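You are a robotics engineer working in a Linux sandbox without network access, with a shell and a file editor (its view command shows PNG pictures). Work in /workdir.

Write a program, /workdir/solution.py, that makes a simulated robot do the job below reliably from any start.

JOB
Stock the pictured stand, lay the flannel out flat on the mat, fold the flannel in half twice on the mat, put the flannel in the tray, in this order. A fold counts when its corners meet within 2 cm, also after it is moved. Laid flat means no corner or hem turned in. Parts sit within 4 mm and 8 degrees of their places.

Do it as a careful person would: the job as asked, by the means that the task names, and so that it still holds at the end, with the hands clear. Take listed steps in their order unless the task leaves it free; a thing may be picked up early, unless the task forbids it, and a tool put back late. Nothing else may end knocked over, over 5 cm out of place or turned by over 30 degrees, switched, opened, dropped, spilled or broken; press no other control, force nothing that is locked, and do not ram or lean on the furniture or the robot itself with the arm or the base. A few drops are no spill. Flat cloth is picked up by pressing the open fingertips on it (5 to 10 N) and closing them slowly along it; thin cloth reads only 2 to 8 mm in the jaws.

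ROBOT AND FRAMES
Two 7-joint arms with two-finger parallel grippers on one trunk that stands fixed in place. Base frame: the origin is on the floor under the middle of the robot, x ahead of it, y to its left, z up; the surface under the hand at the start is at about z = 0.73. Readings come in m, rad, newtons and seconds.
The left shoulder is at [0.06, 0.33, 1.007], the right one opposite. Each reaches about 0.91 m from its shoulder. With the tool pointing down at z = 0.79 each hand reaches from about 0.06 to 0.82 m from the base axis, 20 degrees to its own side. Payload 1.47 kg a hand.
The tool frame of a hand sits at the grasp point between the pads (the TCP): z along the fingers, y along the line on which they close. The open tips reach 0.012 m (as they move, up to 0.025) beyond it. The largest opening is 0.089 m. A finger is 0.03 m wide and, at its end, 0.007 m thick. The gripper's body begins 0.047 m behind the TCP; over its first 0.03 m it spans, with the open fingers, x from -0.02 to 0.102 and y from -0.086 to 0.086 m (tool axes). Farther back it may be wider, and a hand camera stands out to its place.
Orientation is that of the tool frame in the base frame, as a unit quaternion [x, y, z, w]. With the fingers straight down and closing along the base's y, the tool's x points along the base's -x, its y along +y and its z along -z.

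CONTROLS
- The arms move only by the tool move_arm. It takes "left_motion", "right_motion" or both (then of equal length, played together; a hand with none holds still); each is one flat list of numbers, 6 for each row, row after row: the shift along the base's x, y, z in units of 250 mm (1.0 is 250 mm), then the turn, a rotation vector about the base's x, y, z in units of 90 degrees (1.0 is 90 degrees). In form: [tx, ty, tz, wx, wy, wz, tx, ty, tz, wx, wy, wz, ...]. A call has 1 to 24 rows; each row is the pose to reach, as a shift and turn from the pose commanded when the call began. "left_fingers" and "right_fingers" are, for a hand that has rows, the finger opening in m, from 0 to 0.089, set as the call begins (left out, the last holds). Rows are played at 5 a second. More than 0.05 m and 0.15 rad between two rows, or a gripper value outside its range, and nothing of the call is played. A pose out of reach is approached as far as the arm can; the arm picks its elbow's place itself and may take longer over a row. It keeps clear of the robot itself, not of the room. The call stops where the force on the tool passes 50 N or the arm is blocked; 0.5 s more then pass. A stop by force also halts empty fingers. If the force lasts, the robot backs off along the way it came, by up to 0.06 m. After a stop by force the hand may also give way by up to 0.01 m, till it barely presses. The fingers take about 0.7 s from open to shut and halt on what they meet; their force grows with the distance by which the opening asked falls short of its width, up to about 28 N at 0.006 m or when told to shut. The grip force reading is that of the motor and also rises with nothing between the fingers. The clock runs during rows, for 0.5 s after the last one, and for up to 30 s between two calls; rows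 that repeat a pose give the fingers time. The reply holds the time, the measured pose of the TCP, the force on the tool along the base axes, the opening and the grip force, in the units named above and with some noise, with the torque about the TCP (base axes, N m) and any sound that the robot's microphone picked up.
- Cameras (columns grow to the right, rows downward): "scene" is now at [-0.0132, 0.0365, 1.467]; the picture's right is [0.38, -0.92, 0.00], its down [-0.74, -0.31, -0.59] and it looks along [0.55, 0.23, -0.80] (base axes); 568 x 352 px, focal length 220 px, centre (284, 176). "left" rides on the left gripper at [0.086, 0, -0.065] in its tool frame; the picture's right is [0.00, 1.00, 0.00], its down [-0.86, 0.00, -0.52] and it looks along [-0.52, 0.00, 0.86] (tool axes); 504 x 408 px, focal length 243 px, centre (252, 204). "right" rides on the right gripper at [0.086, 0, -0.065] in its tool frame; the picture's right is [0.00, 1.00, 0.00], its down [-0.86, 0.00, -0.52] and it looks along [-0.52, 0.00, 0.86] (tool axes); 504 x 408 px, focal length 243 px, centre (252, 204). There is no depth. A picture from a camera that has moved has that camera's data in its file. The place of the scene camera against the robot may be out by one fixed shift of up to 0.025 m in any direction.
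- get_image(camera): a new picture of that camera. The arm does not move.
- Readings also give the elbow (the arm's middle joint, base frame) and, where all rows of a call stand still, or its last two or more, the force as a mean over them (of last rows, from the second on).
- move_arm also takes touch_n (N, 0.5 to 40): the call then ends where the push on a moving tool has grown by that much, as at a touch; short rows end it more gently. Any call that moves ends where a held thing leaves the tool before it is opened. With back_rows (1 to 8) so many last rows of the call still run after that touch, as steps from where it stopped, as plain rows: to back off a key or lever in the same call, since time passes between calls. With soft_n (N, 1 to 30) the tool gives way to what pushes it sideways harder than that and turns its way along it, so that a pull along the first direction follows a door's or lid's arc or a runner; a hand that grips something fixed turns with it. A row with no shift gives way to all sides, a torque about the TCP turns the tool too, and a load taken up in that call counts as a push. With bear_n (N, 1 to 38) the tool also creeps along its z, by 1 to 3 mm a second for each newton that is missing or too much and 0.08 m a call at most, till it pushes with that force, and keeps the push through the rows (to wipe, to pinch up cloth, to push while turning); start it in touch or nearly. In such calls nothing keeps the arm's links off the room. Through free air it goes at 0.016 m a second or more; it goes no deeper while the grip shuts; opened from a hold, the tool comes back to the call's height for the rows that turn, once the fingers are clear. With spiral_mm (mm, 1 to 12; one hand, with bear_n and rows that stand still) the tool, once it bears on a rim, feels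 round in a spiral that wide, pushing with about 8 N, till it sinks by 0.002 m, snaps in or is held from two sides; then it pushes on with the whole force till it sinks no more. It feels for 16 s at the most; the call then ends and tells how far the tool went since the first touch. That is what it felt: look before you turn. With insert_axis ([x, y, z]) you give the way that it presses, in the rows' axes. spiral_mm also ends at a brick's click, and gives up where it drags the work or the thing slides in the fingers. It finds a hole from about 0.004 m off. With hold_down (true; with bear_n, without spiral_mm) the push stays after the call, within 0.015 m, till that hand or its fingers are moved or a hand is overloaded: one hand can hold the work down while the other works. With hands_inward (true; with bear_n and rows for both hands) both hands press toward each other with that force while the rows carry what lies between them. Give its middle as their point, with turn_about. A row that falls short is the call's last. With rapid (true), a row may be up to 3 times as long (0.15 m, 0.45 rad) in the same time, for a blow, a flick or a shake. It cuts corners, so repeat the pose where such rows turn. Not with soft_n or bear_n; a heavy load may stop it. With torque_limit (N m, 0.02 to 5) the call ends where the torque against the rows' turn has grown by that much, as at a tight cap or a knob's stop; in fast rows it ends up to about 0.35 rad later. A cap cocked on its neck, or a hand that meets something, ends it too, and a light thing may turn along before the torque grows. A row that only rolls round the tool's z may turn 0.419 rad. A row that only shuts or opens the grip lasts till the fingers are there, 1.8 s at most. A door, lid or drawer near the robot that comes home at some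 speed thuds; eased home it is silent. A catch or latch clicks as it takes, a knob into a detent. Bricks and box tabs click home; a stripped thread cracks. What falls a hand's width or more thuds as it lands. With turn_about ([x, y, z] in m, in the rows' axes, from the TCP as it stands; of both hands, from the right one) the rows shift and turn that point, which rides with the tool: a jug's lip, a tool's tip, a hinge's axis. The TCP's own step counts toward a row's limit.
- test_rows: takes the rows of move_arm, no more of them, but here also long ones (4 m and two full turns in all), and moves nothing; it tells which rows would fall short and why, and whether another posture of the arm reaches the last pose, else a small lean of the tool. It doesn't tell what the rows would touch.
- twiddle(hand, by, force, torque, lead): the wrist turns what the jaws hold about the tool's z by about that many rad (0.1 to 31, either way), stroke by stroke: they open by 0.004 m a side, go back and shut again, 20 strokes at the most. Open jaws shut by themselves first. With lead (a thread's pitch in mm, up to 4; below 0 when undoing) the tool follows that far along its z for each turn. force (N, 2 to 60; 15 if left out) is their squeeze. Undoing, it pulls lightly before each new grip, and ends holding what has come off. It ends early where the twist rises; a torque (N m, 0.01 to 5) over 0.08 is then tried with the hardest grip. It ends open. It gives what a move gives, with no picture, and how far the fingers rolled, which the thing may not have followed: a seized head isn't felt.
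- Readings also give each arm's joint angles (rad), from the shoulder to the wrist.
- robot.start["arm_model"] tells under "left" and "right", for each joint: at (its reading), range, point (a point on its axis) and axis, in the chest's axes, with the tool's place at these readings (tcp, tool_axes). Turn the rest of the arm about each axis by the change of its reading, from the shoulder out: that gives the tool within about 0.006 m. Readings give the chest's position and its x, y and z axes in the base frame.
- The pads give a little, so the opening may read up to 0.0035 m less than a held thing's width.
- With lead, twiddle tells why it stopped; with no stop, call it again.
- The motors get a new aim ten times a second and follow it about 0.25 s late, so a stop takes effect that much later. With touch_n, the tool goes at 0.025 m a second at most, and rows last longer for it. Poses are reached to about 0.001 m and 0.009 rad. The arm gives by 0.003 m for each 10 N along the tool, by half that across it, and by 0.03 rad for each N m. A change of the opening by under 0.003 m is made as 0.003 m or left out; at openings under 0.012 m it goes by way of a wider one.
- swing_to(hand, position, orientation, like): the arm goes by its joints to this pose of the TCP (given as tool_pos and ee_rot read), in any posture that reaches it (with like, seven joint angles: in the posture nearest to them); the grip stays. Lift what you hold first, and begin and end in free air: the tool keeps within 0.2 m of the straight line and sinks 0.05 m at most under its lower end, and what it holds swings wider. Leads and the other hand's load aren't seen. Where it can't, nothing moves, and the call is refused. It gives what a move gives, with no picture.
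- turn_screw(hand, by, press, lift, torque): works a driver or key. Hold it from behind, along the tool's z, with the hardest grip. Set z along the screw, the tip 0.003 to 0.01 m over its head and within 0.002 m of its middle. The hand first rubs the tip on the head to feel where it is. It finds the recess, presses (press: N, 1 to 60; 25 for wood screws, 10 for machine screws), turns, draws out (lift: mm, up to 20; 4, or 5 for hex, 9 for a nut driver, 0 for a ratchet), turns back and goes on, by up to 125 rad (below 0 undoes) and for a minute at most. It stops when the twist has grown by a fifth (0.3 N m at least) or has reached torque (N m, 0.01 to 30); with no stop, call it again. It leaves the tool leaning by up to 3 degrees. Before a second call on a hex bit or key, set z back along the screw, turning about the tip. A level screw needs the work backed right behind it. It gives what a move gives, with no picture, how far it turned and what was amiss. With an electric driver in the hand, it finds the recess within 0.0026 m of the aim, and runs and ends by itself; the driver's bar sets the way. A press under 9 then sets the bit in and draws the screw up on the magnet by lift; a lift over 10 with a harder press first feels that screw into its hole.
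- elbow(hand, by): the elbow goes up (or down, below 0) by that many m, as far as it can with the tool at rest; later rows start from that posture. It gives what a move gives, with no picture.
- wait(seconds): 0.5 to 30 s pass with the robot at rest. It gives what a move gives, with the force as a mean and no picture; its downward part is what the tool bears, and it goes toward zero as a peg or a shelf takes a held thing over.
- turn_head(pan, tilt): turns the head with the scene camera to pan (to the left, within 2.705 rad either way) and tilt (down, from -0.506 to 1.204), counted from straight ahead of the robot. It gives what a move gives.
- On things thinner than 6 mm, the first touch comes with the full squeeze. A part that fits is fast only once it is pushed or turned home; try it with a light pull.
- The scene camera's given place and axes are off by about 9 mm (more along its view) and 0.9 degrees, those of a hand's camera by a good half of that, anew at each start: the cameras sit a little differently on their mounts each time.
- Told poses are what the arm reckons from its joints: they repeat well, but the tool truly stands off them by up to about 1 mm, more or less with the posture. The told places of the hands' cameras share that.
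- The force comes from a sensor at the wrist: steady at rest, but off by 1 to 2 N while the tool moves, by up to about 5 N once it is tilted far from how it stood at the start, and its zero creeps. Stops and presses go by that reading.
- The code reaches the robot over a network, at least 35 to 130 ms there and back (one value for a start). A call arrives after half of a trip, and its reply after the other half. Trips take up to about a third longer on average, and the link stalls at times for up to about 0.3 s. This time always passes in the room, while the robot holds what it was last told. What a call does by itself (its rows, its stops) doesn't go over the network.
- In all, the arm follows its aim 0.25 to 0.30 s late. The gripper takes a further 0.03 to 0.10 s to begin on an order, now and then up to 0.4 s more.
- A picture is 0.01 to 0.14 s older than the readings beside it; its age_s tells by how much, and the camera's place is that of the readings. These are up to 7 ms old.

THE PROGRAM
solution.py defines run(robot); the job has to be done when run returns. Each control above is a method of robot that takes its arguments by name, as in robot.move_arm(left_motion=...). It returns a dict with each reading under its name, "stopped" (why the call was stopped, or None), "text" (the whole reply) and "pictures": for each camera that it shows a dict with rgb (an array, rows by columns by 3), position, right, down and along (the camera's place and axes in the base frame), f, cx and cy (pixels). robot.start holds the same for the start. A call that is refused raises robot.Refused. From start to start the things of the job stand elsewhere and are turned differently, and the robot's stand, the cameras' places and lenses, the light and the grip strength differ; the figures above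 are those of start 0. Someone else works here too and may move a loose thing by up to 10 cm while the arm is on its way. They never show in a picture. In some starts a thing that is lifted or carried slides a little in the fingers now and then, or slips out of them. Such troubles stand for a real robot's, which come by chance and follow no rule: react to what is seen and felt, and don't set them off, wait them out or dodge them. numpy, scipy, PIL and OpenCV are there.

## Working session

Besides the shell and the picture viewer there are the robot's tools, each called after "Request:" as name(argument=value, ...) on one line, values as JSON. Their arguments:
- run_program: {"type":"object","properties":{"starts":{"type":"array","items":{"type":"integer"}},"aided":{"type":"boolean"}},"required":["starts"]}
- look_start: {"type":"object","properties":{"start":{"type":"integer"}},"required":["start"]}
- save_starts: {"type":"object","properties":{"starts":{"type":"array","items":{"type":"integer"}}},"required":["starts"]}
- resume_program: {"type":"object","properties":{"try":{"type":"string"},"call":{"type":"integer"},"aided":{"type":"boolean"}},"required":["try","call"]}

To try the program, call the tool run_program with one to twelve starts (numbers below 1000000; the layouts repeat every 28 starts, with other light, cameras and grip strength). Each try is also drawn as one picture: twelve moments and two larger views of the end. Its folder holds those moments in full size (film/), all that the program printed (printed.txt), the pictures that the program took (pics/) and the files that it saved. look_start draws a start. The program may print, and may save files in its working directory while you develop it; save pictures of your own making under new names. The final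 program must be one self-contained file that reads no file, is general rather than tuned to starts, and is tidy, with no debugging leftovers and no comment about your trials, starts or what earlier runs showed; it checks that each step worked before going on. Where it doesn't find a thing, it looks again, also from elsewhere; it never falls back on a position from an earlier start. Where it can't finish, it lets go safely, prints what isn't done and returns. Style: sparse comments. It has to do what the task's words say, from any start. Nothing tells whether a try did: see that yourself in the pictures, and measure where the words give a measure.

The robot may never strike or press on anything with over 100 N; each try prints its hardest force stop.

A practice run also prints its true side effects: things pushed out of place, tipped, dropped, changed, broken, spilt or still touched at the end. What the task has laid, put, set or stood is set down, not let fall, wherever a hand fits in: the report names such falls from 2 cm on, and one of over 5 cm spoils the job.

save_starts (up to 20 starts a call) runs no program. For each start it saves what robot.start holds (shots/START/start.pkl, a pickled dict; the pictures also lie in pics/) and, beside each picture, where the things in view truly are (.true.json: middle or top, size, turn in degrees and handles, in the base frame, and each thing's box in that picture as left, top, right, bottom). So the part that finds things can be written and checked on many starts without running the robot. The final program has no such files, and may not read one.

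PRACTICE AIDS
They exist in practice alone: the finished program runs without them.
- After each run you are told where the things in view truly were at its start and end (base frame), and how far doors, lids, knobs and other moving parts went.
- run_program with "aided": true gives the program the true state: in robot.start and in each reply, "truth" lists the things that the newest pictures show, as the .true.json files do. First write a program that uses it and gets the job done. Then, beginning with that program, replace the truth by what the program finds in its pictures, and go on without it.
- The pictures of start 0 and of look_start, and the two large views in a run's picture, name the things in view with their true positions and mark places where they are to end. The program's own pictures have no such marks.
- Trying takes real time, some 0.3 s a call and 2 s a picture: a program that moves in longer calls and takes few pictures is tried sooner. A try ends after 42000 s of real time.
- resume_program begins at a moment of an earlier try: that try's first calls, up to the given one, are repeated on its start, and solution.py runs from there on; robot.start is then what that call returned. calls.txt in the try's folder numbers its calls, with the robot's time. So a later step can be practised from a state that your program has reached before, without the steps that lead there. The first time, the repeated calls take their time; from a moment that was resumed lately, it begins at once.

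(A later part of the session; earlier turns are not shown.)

```bash
cd /workdir; ls; ls src dev; wc -l src/*; cat dev/build.sh; cat dev/exp_c3.py; cat dev/exp_c2.py
```

```text
dev
pics
runs
shots
solution.py
src
start0
view
dev:
base0.py
build.sh
corners.py
cu.py
devtools.py
eval_parts.py
exp_c1.py
exp_c2.py
exp_c3.py
exp_cloth.py
exp_l1.py
exp_l2.py
exp_l3.py
exp_l4.py
exp_l5.py
exp_l6.py
exp_l7.py
exp_l8.py
exp_l9.py
exp_s2.py
exp_stock.py
exp_survey.py
flats.py
hist.py
lab.py
lab_a.py
lab_b.py
lab_c.py
lg.sh
lib.py
mont.py
ortho.py
plan_pic.py
pm.py
rooms.py
src_v1
src_v2
src_v3
sub.py
t_block.py
t_cloth.py
t_elbow.py
t_mat.py
t_plan.py
t_stand.py
tops.py
tune.py
z2.sh
zoom.py
zt.py

src:
10_core.py
20_view.py
25_shape.py
28_bench.py
30_stand.py
40_outline.py
45_room.py
50_cloth.py
90_main.py
   286 src/10_core.py
   127 src/20_view.py
   339 src/25_shape.py
   131 src/28_bench.py
   416 src/30_stand.py
   123 src/40_outline.py
   121 src/45_room.py
   550 src/50_cloth.py
    22 src/90_main.py
  2115 total
#!/bin/bash
# build.sh -> final program (dbg lines stripped);  build.sh exp.py -> dev program
cd /workdir
if [ -z "$1" ]; then cat src/*.py | grep -vE '^\s*dbg(_look)?\(' > solution.py; else cat src/*.py dev/devtools.py "$@" > solution.py; fi
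python3 -c "import ast;ast.parse(open('solution.py').read())"

_run = run
class Capped(Spy):
    def __getattr__(s, name):
        if s.last['t'] > 1000: raise Trouble('time cap')
        return Spy.__getattr__(s, name)
_survey = Bench.survey
def _told(bench):
    _survey(bench)
    print(errors(bench), '\nwall', bench.wall - bench[MAT].p[1], bench.rig.mount)
Bench.survey = _told
_stock = Stocker.run
def _stocked(self):
    _stock(self); print('STOCKED t=%.0f' % self.rig.now['t'])
Stocker.run = _stocked
def run(robot):
    spy = Capped(robot)
    _run(spy)
    builtins.print('end t=%.0f' % spy.last['t'], cloth_truth())

def probe(rig, bench):
    """Free-air reach tests."""
    bench.park('right')
    rig.go('left', Pose((.35, .33, .87), -PI / 2), rest=2)
    for y in (.2, .27, .33, .39, .45):
        print('left', y, [[int(rig.can_play({'left': [Pose.by_point((x, y, .74), -PI / 2, (lean, 0))]})) for x in (.2, .22, .24, .26, .28)] for lean in (-.3, -.15, 0, .1)])
    rig.move({'left': [Pose((.58, .1, .9), -PI)], 'right': [Pose((.28, .05, .9), 0.0)]}, rest=2)
    for y in (.2, .27, .31, .35, .39, .42):
        f = Hands(bench)
        r, c = f.routes({'left': [Stop(vec(.58, y), .11, -PI)], 'right': [Stop(vec(.27, y), .11, 0.0)]}, vec(0, 1))
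        ok = rig.move(r, step=.02, rest=2, touch_n=6)
        print('cross', y, c, ok, r['right'][0].lean, rig.pose('right').p - r['right'][0].p, rig.now['left_elbow'], rig.now['right_elbow'], rig.force('right'))
        rig.robot.get_image(camera='scene')

def run(robot):
    rig = Rig(Spy(robot)); bench = Bench(rig)
    try:
        bench.survey()
        print(errors(bench), '\nwall', bench.wall - bench[MAT].p[1], rig.mount)
        if START == 20:
            return probe(rig, bench)
        if START // 28 % 2:
            Stocker(bench).run()
        Folder(bench).run()
        print('DONE', rig.now['t'])
    except Exception:
        import traceback; print(traceback.format_exc()[-400:])
```

```bash
cd /workdir; cat src/10_core.py src/28_bench.py src/90_main.py
```

```text
"""Stocks the polishing stand, then spreads the flannel, folds it twice and lays it in the tray."""
import contextlib
import copy
import itertools
from collections import namedtuple
from functools import cached_property, lru_cache

import cv2
import numpy as np
from scipy import ndimage
from scipy.optimize import least_squares
from scipy.spatial import cKDTree
from scipy.spatial.transform import Rotation as Rot

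PI = np.pi
UP = np.array([0.0, 0.0, 1.0])
TABLE = 0.73
BOARD_TOP = TABLE + 0.01
TRAY_FLOOR = TABLE + 0.004
SIDE = 0.335
OPEN = 0.089
HANDS = ("left", "right")
SHOULDER = {"left": np.array([0.06, 0.33, 1.007]), "right": np.array([0.06, -0.33, 1.007])}
CAMERA_MOUNT = np.array([0.086, 0.0, -0.065])
CAMERA_AXES = np.array([[0, 1, 0], [-0.855, 0, -0.519], [-0.519, 0, 0.855]]).T
POINTING_DOWN = Rot.from_quat([0, 1, 0, 0])


class Trouble(Exception):
    """A step could not be done."""


def vec(*parts):
    return np.hstack(parts).astype(float)


def norm(v):
    return np.linalg.norm(v, axis=-1)


def unit(v):
    return np.asarray(v, float) / max(np.linalg.norm(v), 1e-9)


def heading(angle):
    return np.array([np.cos(angle), np.sin(angle)])


def angle_of(v):
    return np.arctan2(v[1], v[0])


def left_of(v):
    return np.array([-v[1], v[0]])


def wrap(angle, about=0.0, period=2 * PI):
    return (angle - about + period / 2) % period - period / 2 + about


def turned(yaw):
    return Rot.from_rotvec(yaw * UP)


def rises(values, low, high):
    return np.clip((values - low) / (high - low), 0, 1)


def grid(*axes):
    return np.array(list(itertools.product(*axes)), float)


# ---------------------------------------------------------------- the hands

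def tip_reach(gap):
    """How far the fingertips stand beyond the TCP; they swing on an arc."""
    return float(np.interp(gap, [0, 0.02, 0.035, 0.05, 0.07, OPEN], [0.0255, 0.0257, 0.025, 0.0235, 0.019, 0.012]))


def finger_points(gap, side, reach):
    return np.vstack([grid((-0.015, 0, 0.015), side * (gap / 2 + vec(0, 0.007 + 0.45 * back)), [reach - back])
                      for back in np.linspace(0, reach + 0.047, 7)])


@lru_cache(maxsize=None)
def hand_points(gap, shut_to):
    """Points all over a hand whose fingers close from one opening to another."""
    body = grid(np.linspace(-0.02, 0.02, 3), np.linspace(-0.086, 0.086, 9), (-0.047, -0.077))
    camera = grid(np.linspace(0.04, 0.102, 4), np.linspace(-0.03, 0.03, 4), (-0.047, -0.09))
    wrist = np.array([vec((0.052 if z < 0.2 else 0.06) * heading(a), -z) for a in np.arange(12) * PI / 6 for z in np.arange(0.09, 0.42, 0.04)])
    return np.vstack([body, camera, wrist] + [finger_points(gap, side, tip_reach(shut_to)) for side in (-1, 1)])


class Pose:
    """A tool pose: place, yaw (not wrapped) and lean (the level way in which the fingers point, in rad)."""

    def __init__(self, p, yaw, lean=(0.0, 0.0)):
        self.p, self.yaw, self.lean = np.array(p, float), float(yaw), np.array(lean, float)

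    @staticmethod
    def of(p, rot, near_yaw):
        z = rot.apply(UP)
        lean = unit(z[:2]) * np.arctan2(norm(z[:2]), -z[2])
        x = (Pose.tilt(lean).inv() * rot).apply([1, 0, 0])
        return Pose(p, wrap(angle_of(-x), near_yaw), lean)

    @staticmethod
    def tilt(lean):
        return Rot.from_rotvec([lean[1], -lean[0], 0.0])

    @staticmethod
    def by_point(place, yaw, lean=(0.0, 0.0), point=(0.0, 0.0, 0.0255)):
        """The pose that brings a point of the tool (the shut fingertips, if none is named) to a place."""
        pose = Pose(place, yaw, lean)
        return pose.moved(-pose.rot.apply(point))

    @cached_property
    def rot(self):
        return Pose.tilt(self.lean) * turned(self.yaw) * POINTING_DOWN

    def point(self, local):
        return self.p + self.rot.apply(local)

    def moved(self, shift):
        return Pose(self.p + shift, self.yaw, self.lean)

    def at_height(self, z):
        return Pose(vec(self.p[:2], z), self.yaw, self.lean)

    def backed(self, distance):
        return Pose(self.point(-distance * UP), self.yaw, self.lean)

    def toward(self, other, share):
        return Pose(self.p + share * (other.p - self.p), self.yaw + share * (other.yaw - self.yaw),
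                    self.lean + share * (other.lean - self.lean))


def azimuth(hand, p):
    return angle_of(np.asarray(p)[:2] - SHOULDER[hand][:2])


def wrist_slack(hand, pose):
    """How far the last joint is from its end stop, in rad; the stop is where the camera faces the shoulder."""
    turn = pose.yaw - azimuth(hand, pose.point([0, 0, -0.25]))
    return min(-0.09 - turn, turn + 6.19)


def reach_slack(hand, pose):
    """How much farther the arm could stretch, in m."""
    axis = pose.rot.apply(UP)
    flange = pose.p - 0.247 * axis - SHOULDER[hand]
    across = flange - axis * (flange @ axis)
    return 0.64 - norm(flange - 0.076 * unit(across))


def within_reach(hand, pose):
    return wrist_slack(hand, pose) > 0.3 and reach_slack(hand, pose) > 0.005


def other_hand(hand):
    return HANDS[hand == "left"]


def apart(first, second):
    """The room between the two hands at these poses."""
    a, b = (pose.point(hand_points(0.05, 0)) for pose in (first, second))
    return cKDTree(a).query(b)[0].min()


def viewpoint(target, height, yaw, slant=0.0):
    """The pose whose camera is height above the target and sees it clear of the fingers, slant off the plumb line."""
    ahead = heading(yaw)
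    eye = vec(np.asarray(target)[:2] - ahead * height * np.tan(slant), TABLE + height)
    return Pose.by_point(eye, yaw, ahead * (slant - 0.3), CAMERA_MOUNT)


class Rig:
    """The robot, with the poses last commanded and the corrections of the hand cameras' mounts."""

    def __init__(self, robot):
        self.robot, self.now, self.sounds = robot, robot.start, ""
        self.aim = {hand: self.pose(hand) for hand in HANDS}
        self.mount = {hand: np.zeros(6) for hand in HANDS}

    def pose(self, hand):
        p, wrist = np.array(self.now[hand + "_tool_pos"]), self.now[hand + "_joint angles"][6]
        near_yaw = azimuth(hand, p) - PI + (wrist if hand == "left" else -wrist)
        return Pose.of(p, Rot.from_quat(self.now[hand + "_ee_rot"]), near_yaw)

    def force(self, hand):
        return np.array(self.now.get(hand + "_mean force", self.now[hand + "_wrist_force"]))

    def gap(self, hand):
        return self.now[hand + "_finger_gap"]

    def bumped(self):
        return "leant on" in self.now["text"] or "was blocked" in self.now["text"]

    def rows(self, hand, poses):
        start = self.aim[hand]
        back = start.rot.inv()
        return [float(x) for q in poses for x in vec((q.p - start.p) / 0.25, (q.rot * back).as_rotvec() / (PI / 2))]

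    def play(self, tracks, fingers=None, **options):
        """Plays a pose a row for each hand. Returns whether all rows ran to their end."""
        count = len(next(iter(tracks.values())))
        for first in range(0, count, 24):
            part = {hand: track[first:first + 24] for hand, track in tracks.items()}
            call = {hand + "_motion": self.rows(hand, poses) for hand, poses in part.items()}
            if fingers is not None and first == 0:
                call.update({hand + "_fingers": float(np.clip(fingers, 0, OPEN)) for hand in part})
            self.now = self.robot.move_arm(**call, **options)
            self.sounds += "".join(text for text in self.now["text"].splitlines() if text.startswith("heard"))
            whole = not self.now["stopped"] and "out of reach" not in self.now["text"]
            for hand, poses in part.items():
                rested = len(poses) > 1 and poses[-1] is poses[-2] and norm(self.force(hand)) < 2.5
                self.aim[hand] = poses[-1] if whole and not options and not rested else self.pose(hand)
            if not whole:
                return False
        return True

    def tracks(self, routes, step, rest):
        """Cuts routes (waypoints for each hand, None to stay) into rows of at most step metres."""
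        tracks = {hand: [self.aim[hand]] for hand in routes}
        for goals in zip(*routes.values()):
            legs = [(track[-1], goal or track[-1]) for track, goal in zip(tracks.values(), goals)]
            size = max(max(norm(b.p - a.p) / step, np.hypot(b.yaw - a.yaw, norm(b.lean - a.lean)) / 0.13) for a, b in legs)
            count = max(1, int(np.ceil(size)))
            for track, (a, b) in zip(tracks.values(), legs):
                track += [a.toward(b, (k + 1) / count) for k in range(count)]
        return {hand: track[1:] + track[-1:] * rest for hand, track in tracks.items()}

    def move(self, routes, step=0.04, fingers=None, rest=0, **options):
        return self.play(self.tracks(routes, step, rest), fingers, **options)

    def go(self, hand, *route, **options):
        return self.move({hand: route}, **options)

    def stay(self, hands, rows=1, fingers=None, **options):
        hands = [hands] if isinstance(hands, str) else hands
        return self.play({hand: [self.aim[hand]] * rows for hand in hands}, fingers, **options)

    def settle(self, hand, pose, step=0.02):
        """Goes to a pose and works off what the arm misses it by."""
        for _ in range(3):
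            if not self.go(hand, pose, step=step, rest=2):
                return False
            there = self.pose(hand)
            if norm(there.p - pose.p) < 0.0004 and (there.rot * pose.rot.inv()).magnitude() < 0.005:
                break
        return True

    def can_play(self, routes):
        """Asks the robot whether the arms could follow these routes."""
        tracks = self.tracks(routes, 0.2, 0)
        count = len(next(iter(tracks.values())))
        picks = np.unique(np.linspace(0, count - 1, min(count, 24)).round().astype(int))
        reply = self.robot.test_rows(**{hand + "_motion": self.rows(hand, [track[k] for k in picks])
                                        for hand, track in tracks.items()})
        return "every row is in reach" in reply["text"]

    def swing(self, hand, pose):
        """Goes to a pose in free air by the joints, ending with the elbow up."""
        sign, bearing = (-1 if hand == "left" else 1), azimuth(hand, pose.p)
        like = [sign * bearing, 0.0, 0.0, 1.8, 0.0, 1.3, -sign * (pose.yaw - bearing + PI)]
        try:
            self.now = self.robot.swing_to(hand=hand, position=pose.p.tolist(), orientation=pose.rot.as_quat().tolist(),
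                                           like=[float(angle) for angle in like])
        except self.robot.Refused:
            return False
        self.aim[hand] = pose
        return self.stay(hand, 2)

    def raise_elbow(self, hand):
        """Gets an elbow that has sunk toward the other arm out of its way."""
        aside = left_of(heading(azimuth(hand, self.aim[hand].p))) @ (self.now[hand + "_elbow"] - SHOULDER[hand])[:2]
        if aside * np.sign(SHOULDER[hand][1]) < -0.05:
            with contextlib.suppress(self.robot.Refused):
                self.now = self.robot.elbow(hand=hand, by=0.1)
            dbg("elbow", hand, aside, self.now[hand + "_elbow"], self.now[hand + "_joint angles"])

    def look(self, hand):
        picture = self.robot.get_image(camera=hand)["pictures"][hand]
        return View(picture, self.mount[hand], self.gap(hand))


# ---------------------------------------------------------------- the work bench

class Bench:
    """What is known to stand on the table, and moves that keep clear of it."""

    def __init__(self, rig):
        self.rig, self.things, self.bumps = rig, {}, 0
        self.wall, self.lowest = np.inf, TABLE

    def __getitem__(self, shape):
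        return self.things[shape]

    def note(self, thing):
        self.things[thing.shape] = thing
        return thing

    def room(self, points, skip=(), floor=TABLE + 0.001):
        """How far points keep from all things but those skipped, beyond the berth that each needs."""
        rooms = [thing.distance(points).min() - shape.berth for shape, thing in self.things.items() if shape not in skip and shape is not MAT]
        sill = 0.055 * (points[:, 2] > TABLE + 0.3)
        return min(rooms + [points[:, 2].min() - floor, self.wall - (points[:, 1] + sill).max()])

    def hand_room(self, pose, gap=OPEN, shut_to=None, **options):
        return self.room(pose.point(hand_points(round(gap, 3), round(gap if shut_to is None else shut_to, 3))), **options)

    def support(self, place):
        return BOARD_TOP if self[BOARD].inset(place)[0] > 0 else TRAY_FLOOR if self[TRAY].inset(place)[0] > 0 else TABLE

    def route(self, hand, goal, load=None):
        """The lowest clear way up, over and down to a goal; load is a held thing in the tool's frame."""
        start, gap, skip = self.rig.aim[hand], self.rig.gap(hand), [load.shape] if load else []
        points = np.vstack([hand_points(round(gap, 2), 0)] + ([load.hull()] if load else []))
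        middle, other = start.toward(goal, 0.5), self.rig.aim[other_hand(hand)]
        inner = Pose(vec(0.38, np.clip(middle.p[1], -0.1, 0.55), 0), middle.yaw)
        aside = [Pose(pose.p + 0.14 * unit((pose.p - other.p) * [1, 1, 0]), pose.yaw) for pose in (start, goal)]
        berth = min(0.04, apart(start, other), apart(goal, other)) - 0.008
        for via in ([], [inner], aside):
            for z in np.arange(max(TABLE + 0.04, self.lowest), TABLE + 0.3, 0.01):
                way = [pose.at_height(max(z, pose.p[2])) for pose in [start] + via + [goal]]
                steps = [a.toward(b, share) for a, b in zip(way, way[1:]) for share in np.linspace(0, 1, 9)]
                if all(self.room(pose.point(points), skip) > (0.006 if load else 0.015) for pose in steps):
                    if all(apart(pose, other) > berth for pose in steps):
                        return way + [goal]
                    break
        return [start.at_height(max(start.p[2], TABLE + 0.2)), goal.at_height(max(goal.p[2], TABLE + 0.2)), goal]

    def travel(self, hand, goal, load=None, fingers=None):
        """Takes a hand to a goal; where the arm's posture is in the way, it swings into a new one up in the air."""
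        rig, route = self.rig, self.route(hand, goal, load)
        if not rig.can_play({hand: route}):
            here = rig.aim[hand]
            above = [pose.at_height(max(pose.p[2], TABLE + 0.18)) for pose in (here, goal)]
            inner = Pose(vec(0.4, np.clip(goal.p[1], -0.1, 0.55), TABLE + 0.2), goal.yaw)
            rig.go(hand, above[0])
            if not rig.swing(hand, inner) or not rig.can_play({hand: self.route(hand, goal, load)}):
                return False
            route = self.route(hand, goal, load)
        arrived = rig.go(hand, *route, step=0.03 if load else 0.045, fingers=fingers, rest=2)
        if not arrived and rig.bumped():
            self.back_off(hand)
        return arrived

    def back_off(self, hand):
        """Frees an arm that has met something: toward the open middle of the table and upright."""
        self.bumps += 1
        here = self.rig.pose(hand)
        away = vec(0.05 * unit(vec(0.42, 0.25) - here.p[:2]), 0.01)
        self.rig.go(hand, Pose(here.p + away, here.yaw, here.lean / 2), step=0.01, rest=2)
        if self.bumps > 4:
            raise Trouble("an arm keeps meeting something")

    def park(self, hand):
        pose = Pose((0.36, 0.52, TABLE + 0.22), -1.8) if hand == "left" else Pose((0.33, -0.17, TABLE + 0.22), -1.6)
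        if norm(self.rig.aim[hand].p - pose.p) > 0.02:
            self.travel(hand, pose)

    def unwind(self, hand):
        """Brings an arm whose shoulder has wound up back into its plain posture."""
        if abs(self.rig.now[hand + "_joint angles"][2]) > 1.1:
            pose = Pose((0.43, 0.38 if hand == "left" else -0.17, TABLE + 0.24), -1.7)
            dbg("unwind", hand, self.rig.now[hand + "_joint angles"])
            if self.travel(hand, pose):
                self.rig.swing(hand, pose)
            dbg("unwound", hand, self.rig.now[hand + "_joint angles"])

    def view_of(self, hand, target, height, yaw, slant):
        """A picture of a spot, from the wanted side or the nearest one that is free and in reach."""
        for turn, more in sorted(grid(np.arange(-3, 3.1, 0.3), (0, 0.2, 0.4)), key=lambda pair: abs(pair[0]) + 2 * pair[1]):
            pose = viewpoint(target, height, yaw + turn, slant + more)
            if within_reach(hand, pose) and self.hand_room(pose) > 0.015 and self.travel(hand, pose, fingers=OPEN):
                break
        return self.rig.look(hand)

    def find(self, search, views, hand, place):
        """Notes what a search of the pictures finds; while that is doubtful, the hand looks again from other sides."""
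        for attempt in range(4):
            thing = search(views)
            if thing.score > 0.35:
                return self.note(thing)
            views = views + [self.view_of(hand, place + 0.07 * heading(2 * attempt + k), 0.4, -0.5 - attempt - k, 0.2) for k in (0, 1.5)]
        raise Trouble(f"the {thing.shape.name} was not found")

    def survey(self):
        """Looks round with both hands, calibrates their cameras and finds everything."""
        rig, pictures = self.rig, {hand: [] for hand in HANDS}
        tours = {"left": [((0.56, 0.56), -0.3, 0.25), ((0.36, 0.58), -0.3, 0.1), ((0.46, 0.6), -1.6, 0.15),
                          ((0.39, 0.58), -3.0, 0.2), ((0.46, 0.6), -4.4, 0.3)],
                 "right": [((0.58, 0.14), 0.15, 0.5), ((0.42, -0.04), -0.3, 0.2), ((0.42, -0.1), -1.6, 0.1),
                           ((0.36, -0.05), -3.0, 0.2), ((0.44, 0.16), -4.4, 0.45)]}
        rig.move({hand: [rig.aim[hand].at_height(max(rig.aim[hand].p[2], TABLE + 0.28))] for hand in HANDS}, fingers=OPEN)
        for stops in zip(*tours.values()):
            rig.move({hand: [viewpoint(target, 0.37, yaw, slant)] for hand, (target, yaw, slant) in zip(tours, stops)}, rest=2)
            for hand in HANDS:
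                pictures[hand].append(rig.look(hand).picture)
        rig.move({"left": [Pose((0.4, 0.56, 1.0), -3.0)], "right": [Pose((0.3, -0.22, 1.0), -3.0)]})
        views = {}
        for hand, middle in (("left", (0.45, 0.5)), ("right", (0.45, 0.0))):
            rig.mount[hand] = calibrate(pictures[hand], middle)
            views[hand] = [View(picture, rig.mount[hand]) for picture in pictures[hand]]
        both = views["left"] + views["right"]
        self.find(find_leaflet, both, "left", vec(0.55, 0.2))
        self.find(find_mat, both, "left", vec(0.47, 0.2))
        for shape, hand, place, yaws in ((BOARD, "left", vec(0.45, 0.55), np.arange(-0.5, 0.5, 0.03)),
                                         (TRAY, "right", vec(0.45, -0.08), np.arange(0, PI / 2, 0.04))):
            self.find(lambda seen: find_level(shape, seen, place, yaws), views[hand], hand, place)
        self.wall = find_wall(views["left"], self[BOARD])
        self.note(find_stand(views["left"], self[BOARD].p + [0.04, 0, 0], 0.66))
        for shape in PARTS:
            self.note(find_part(shape, views["left"], self[BOARD].p, 0.62))



# ---------------------------------------------------------------- the job

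def run(robot):
    bench = Bench(Rig(robot))
    try:
        bench.survey()
    except Exception as trouble:
        print(f"Neither the stand nor the flannel is done: {trouble}.")
        return
    for worker, undone in ((Stocker(bench), "The stand is not fully stocked"), (Folder(bench), "The flannel is not folded and in the tray")):
        try:
            worker.run()
        except Exception as trouble:
            print(f"{undone}: {trouble}.")
            dbg(__import__("traceback").format_exc()[-900:])
            bench.bumps = 0
            with contextlib.suppress(Trouble, robot.Refused):
                worker.let_go()
    with contextlib.suppress(Trouble, robot.Refused):
        for hand in HANDS:
            bench.park(hand)
```

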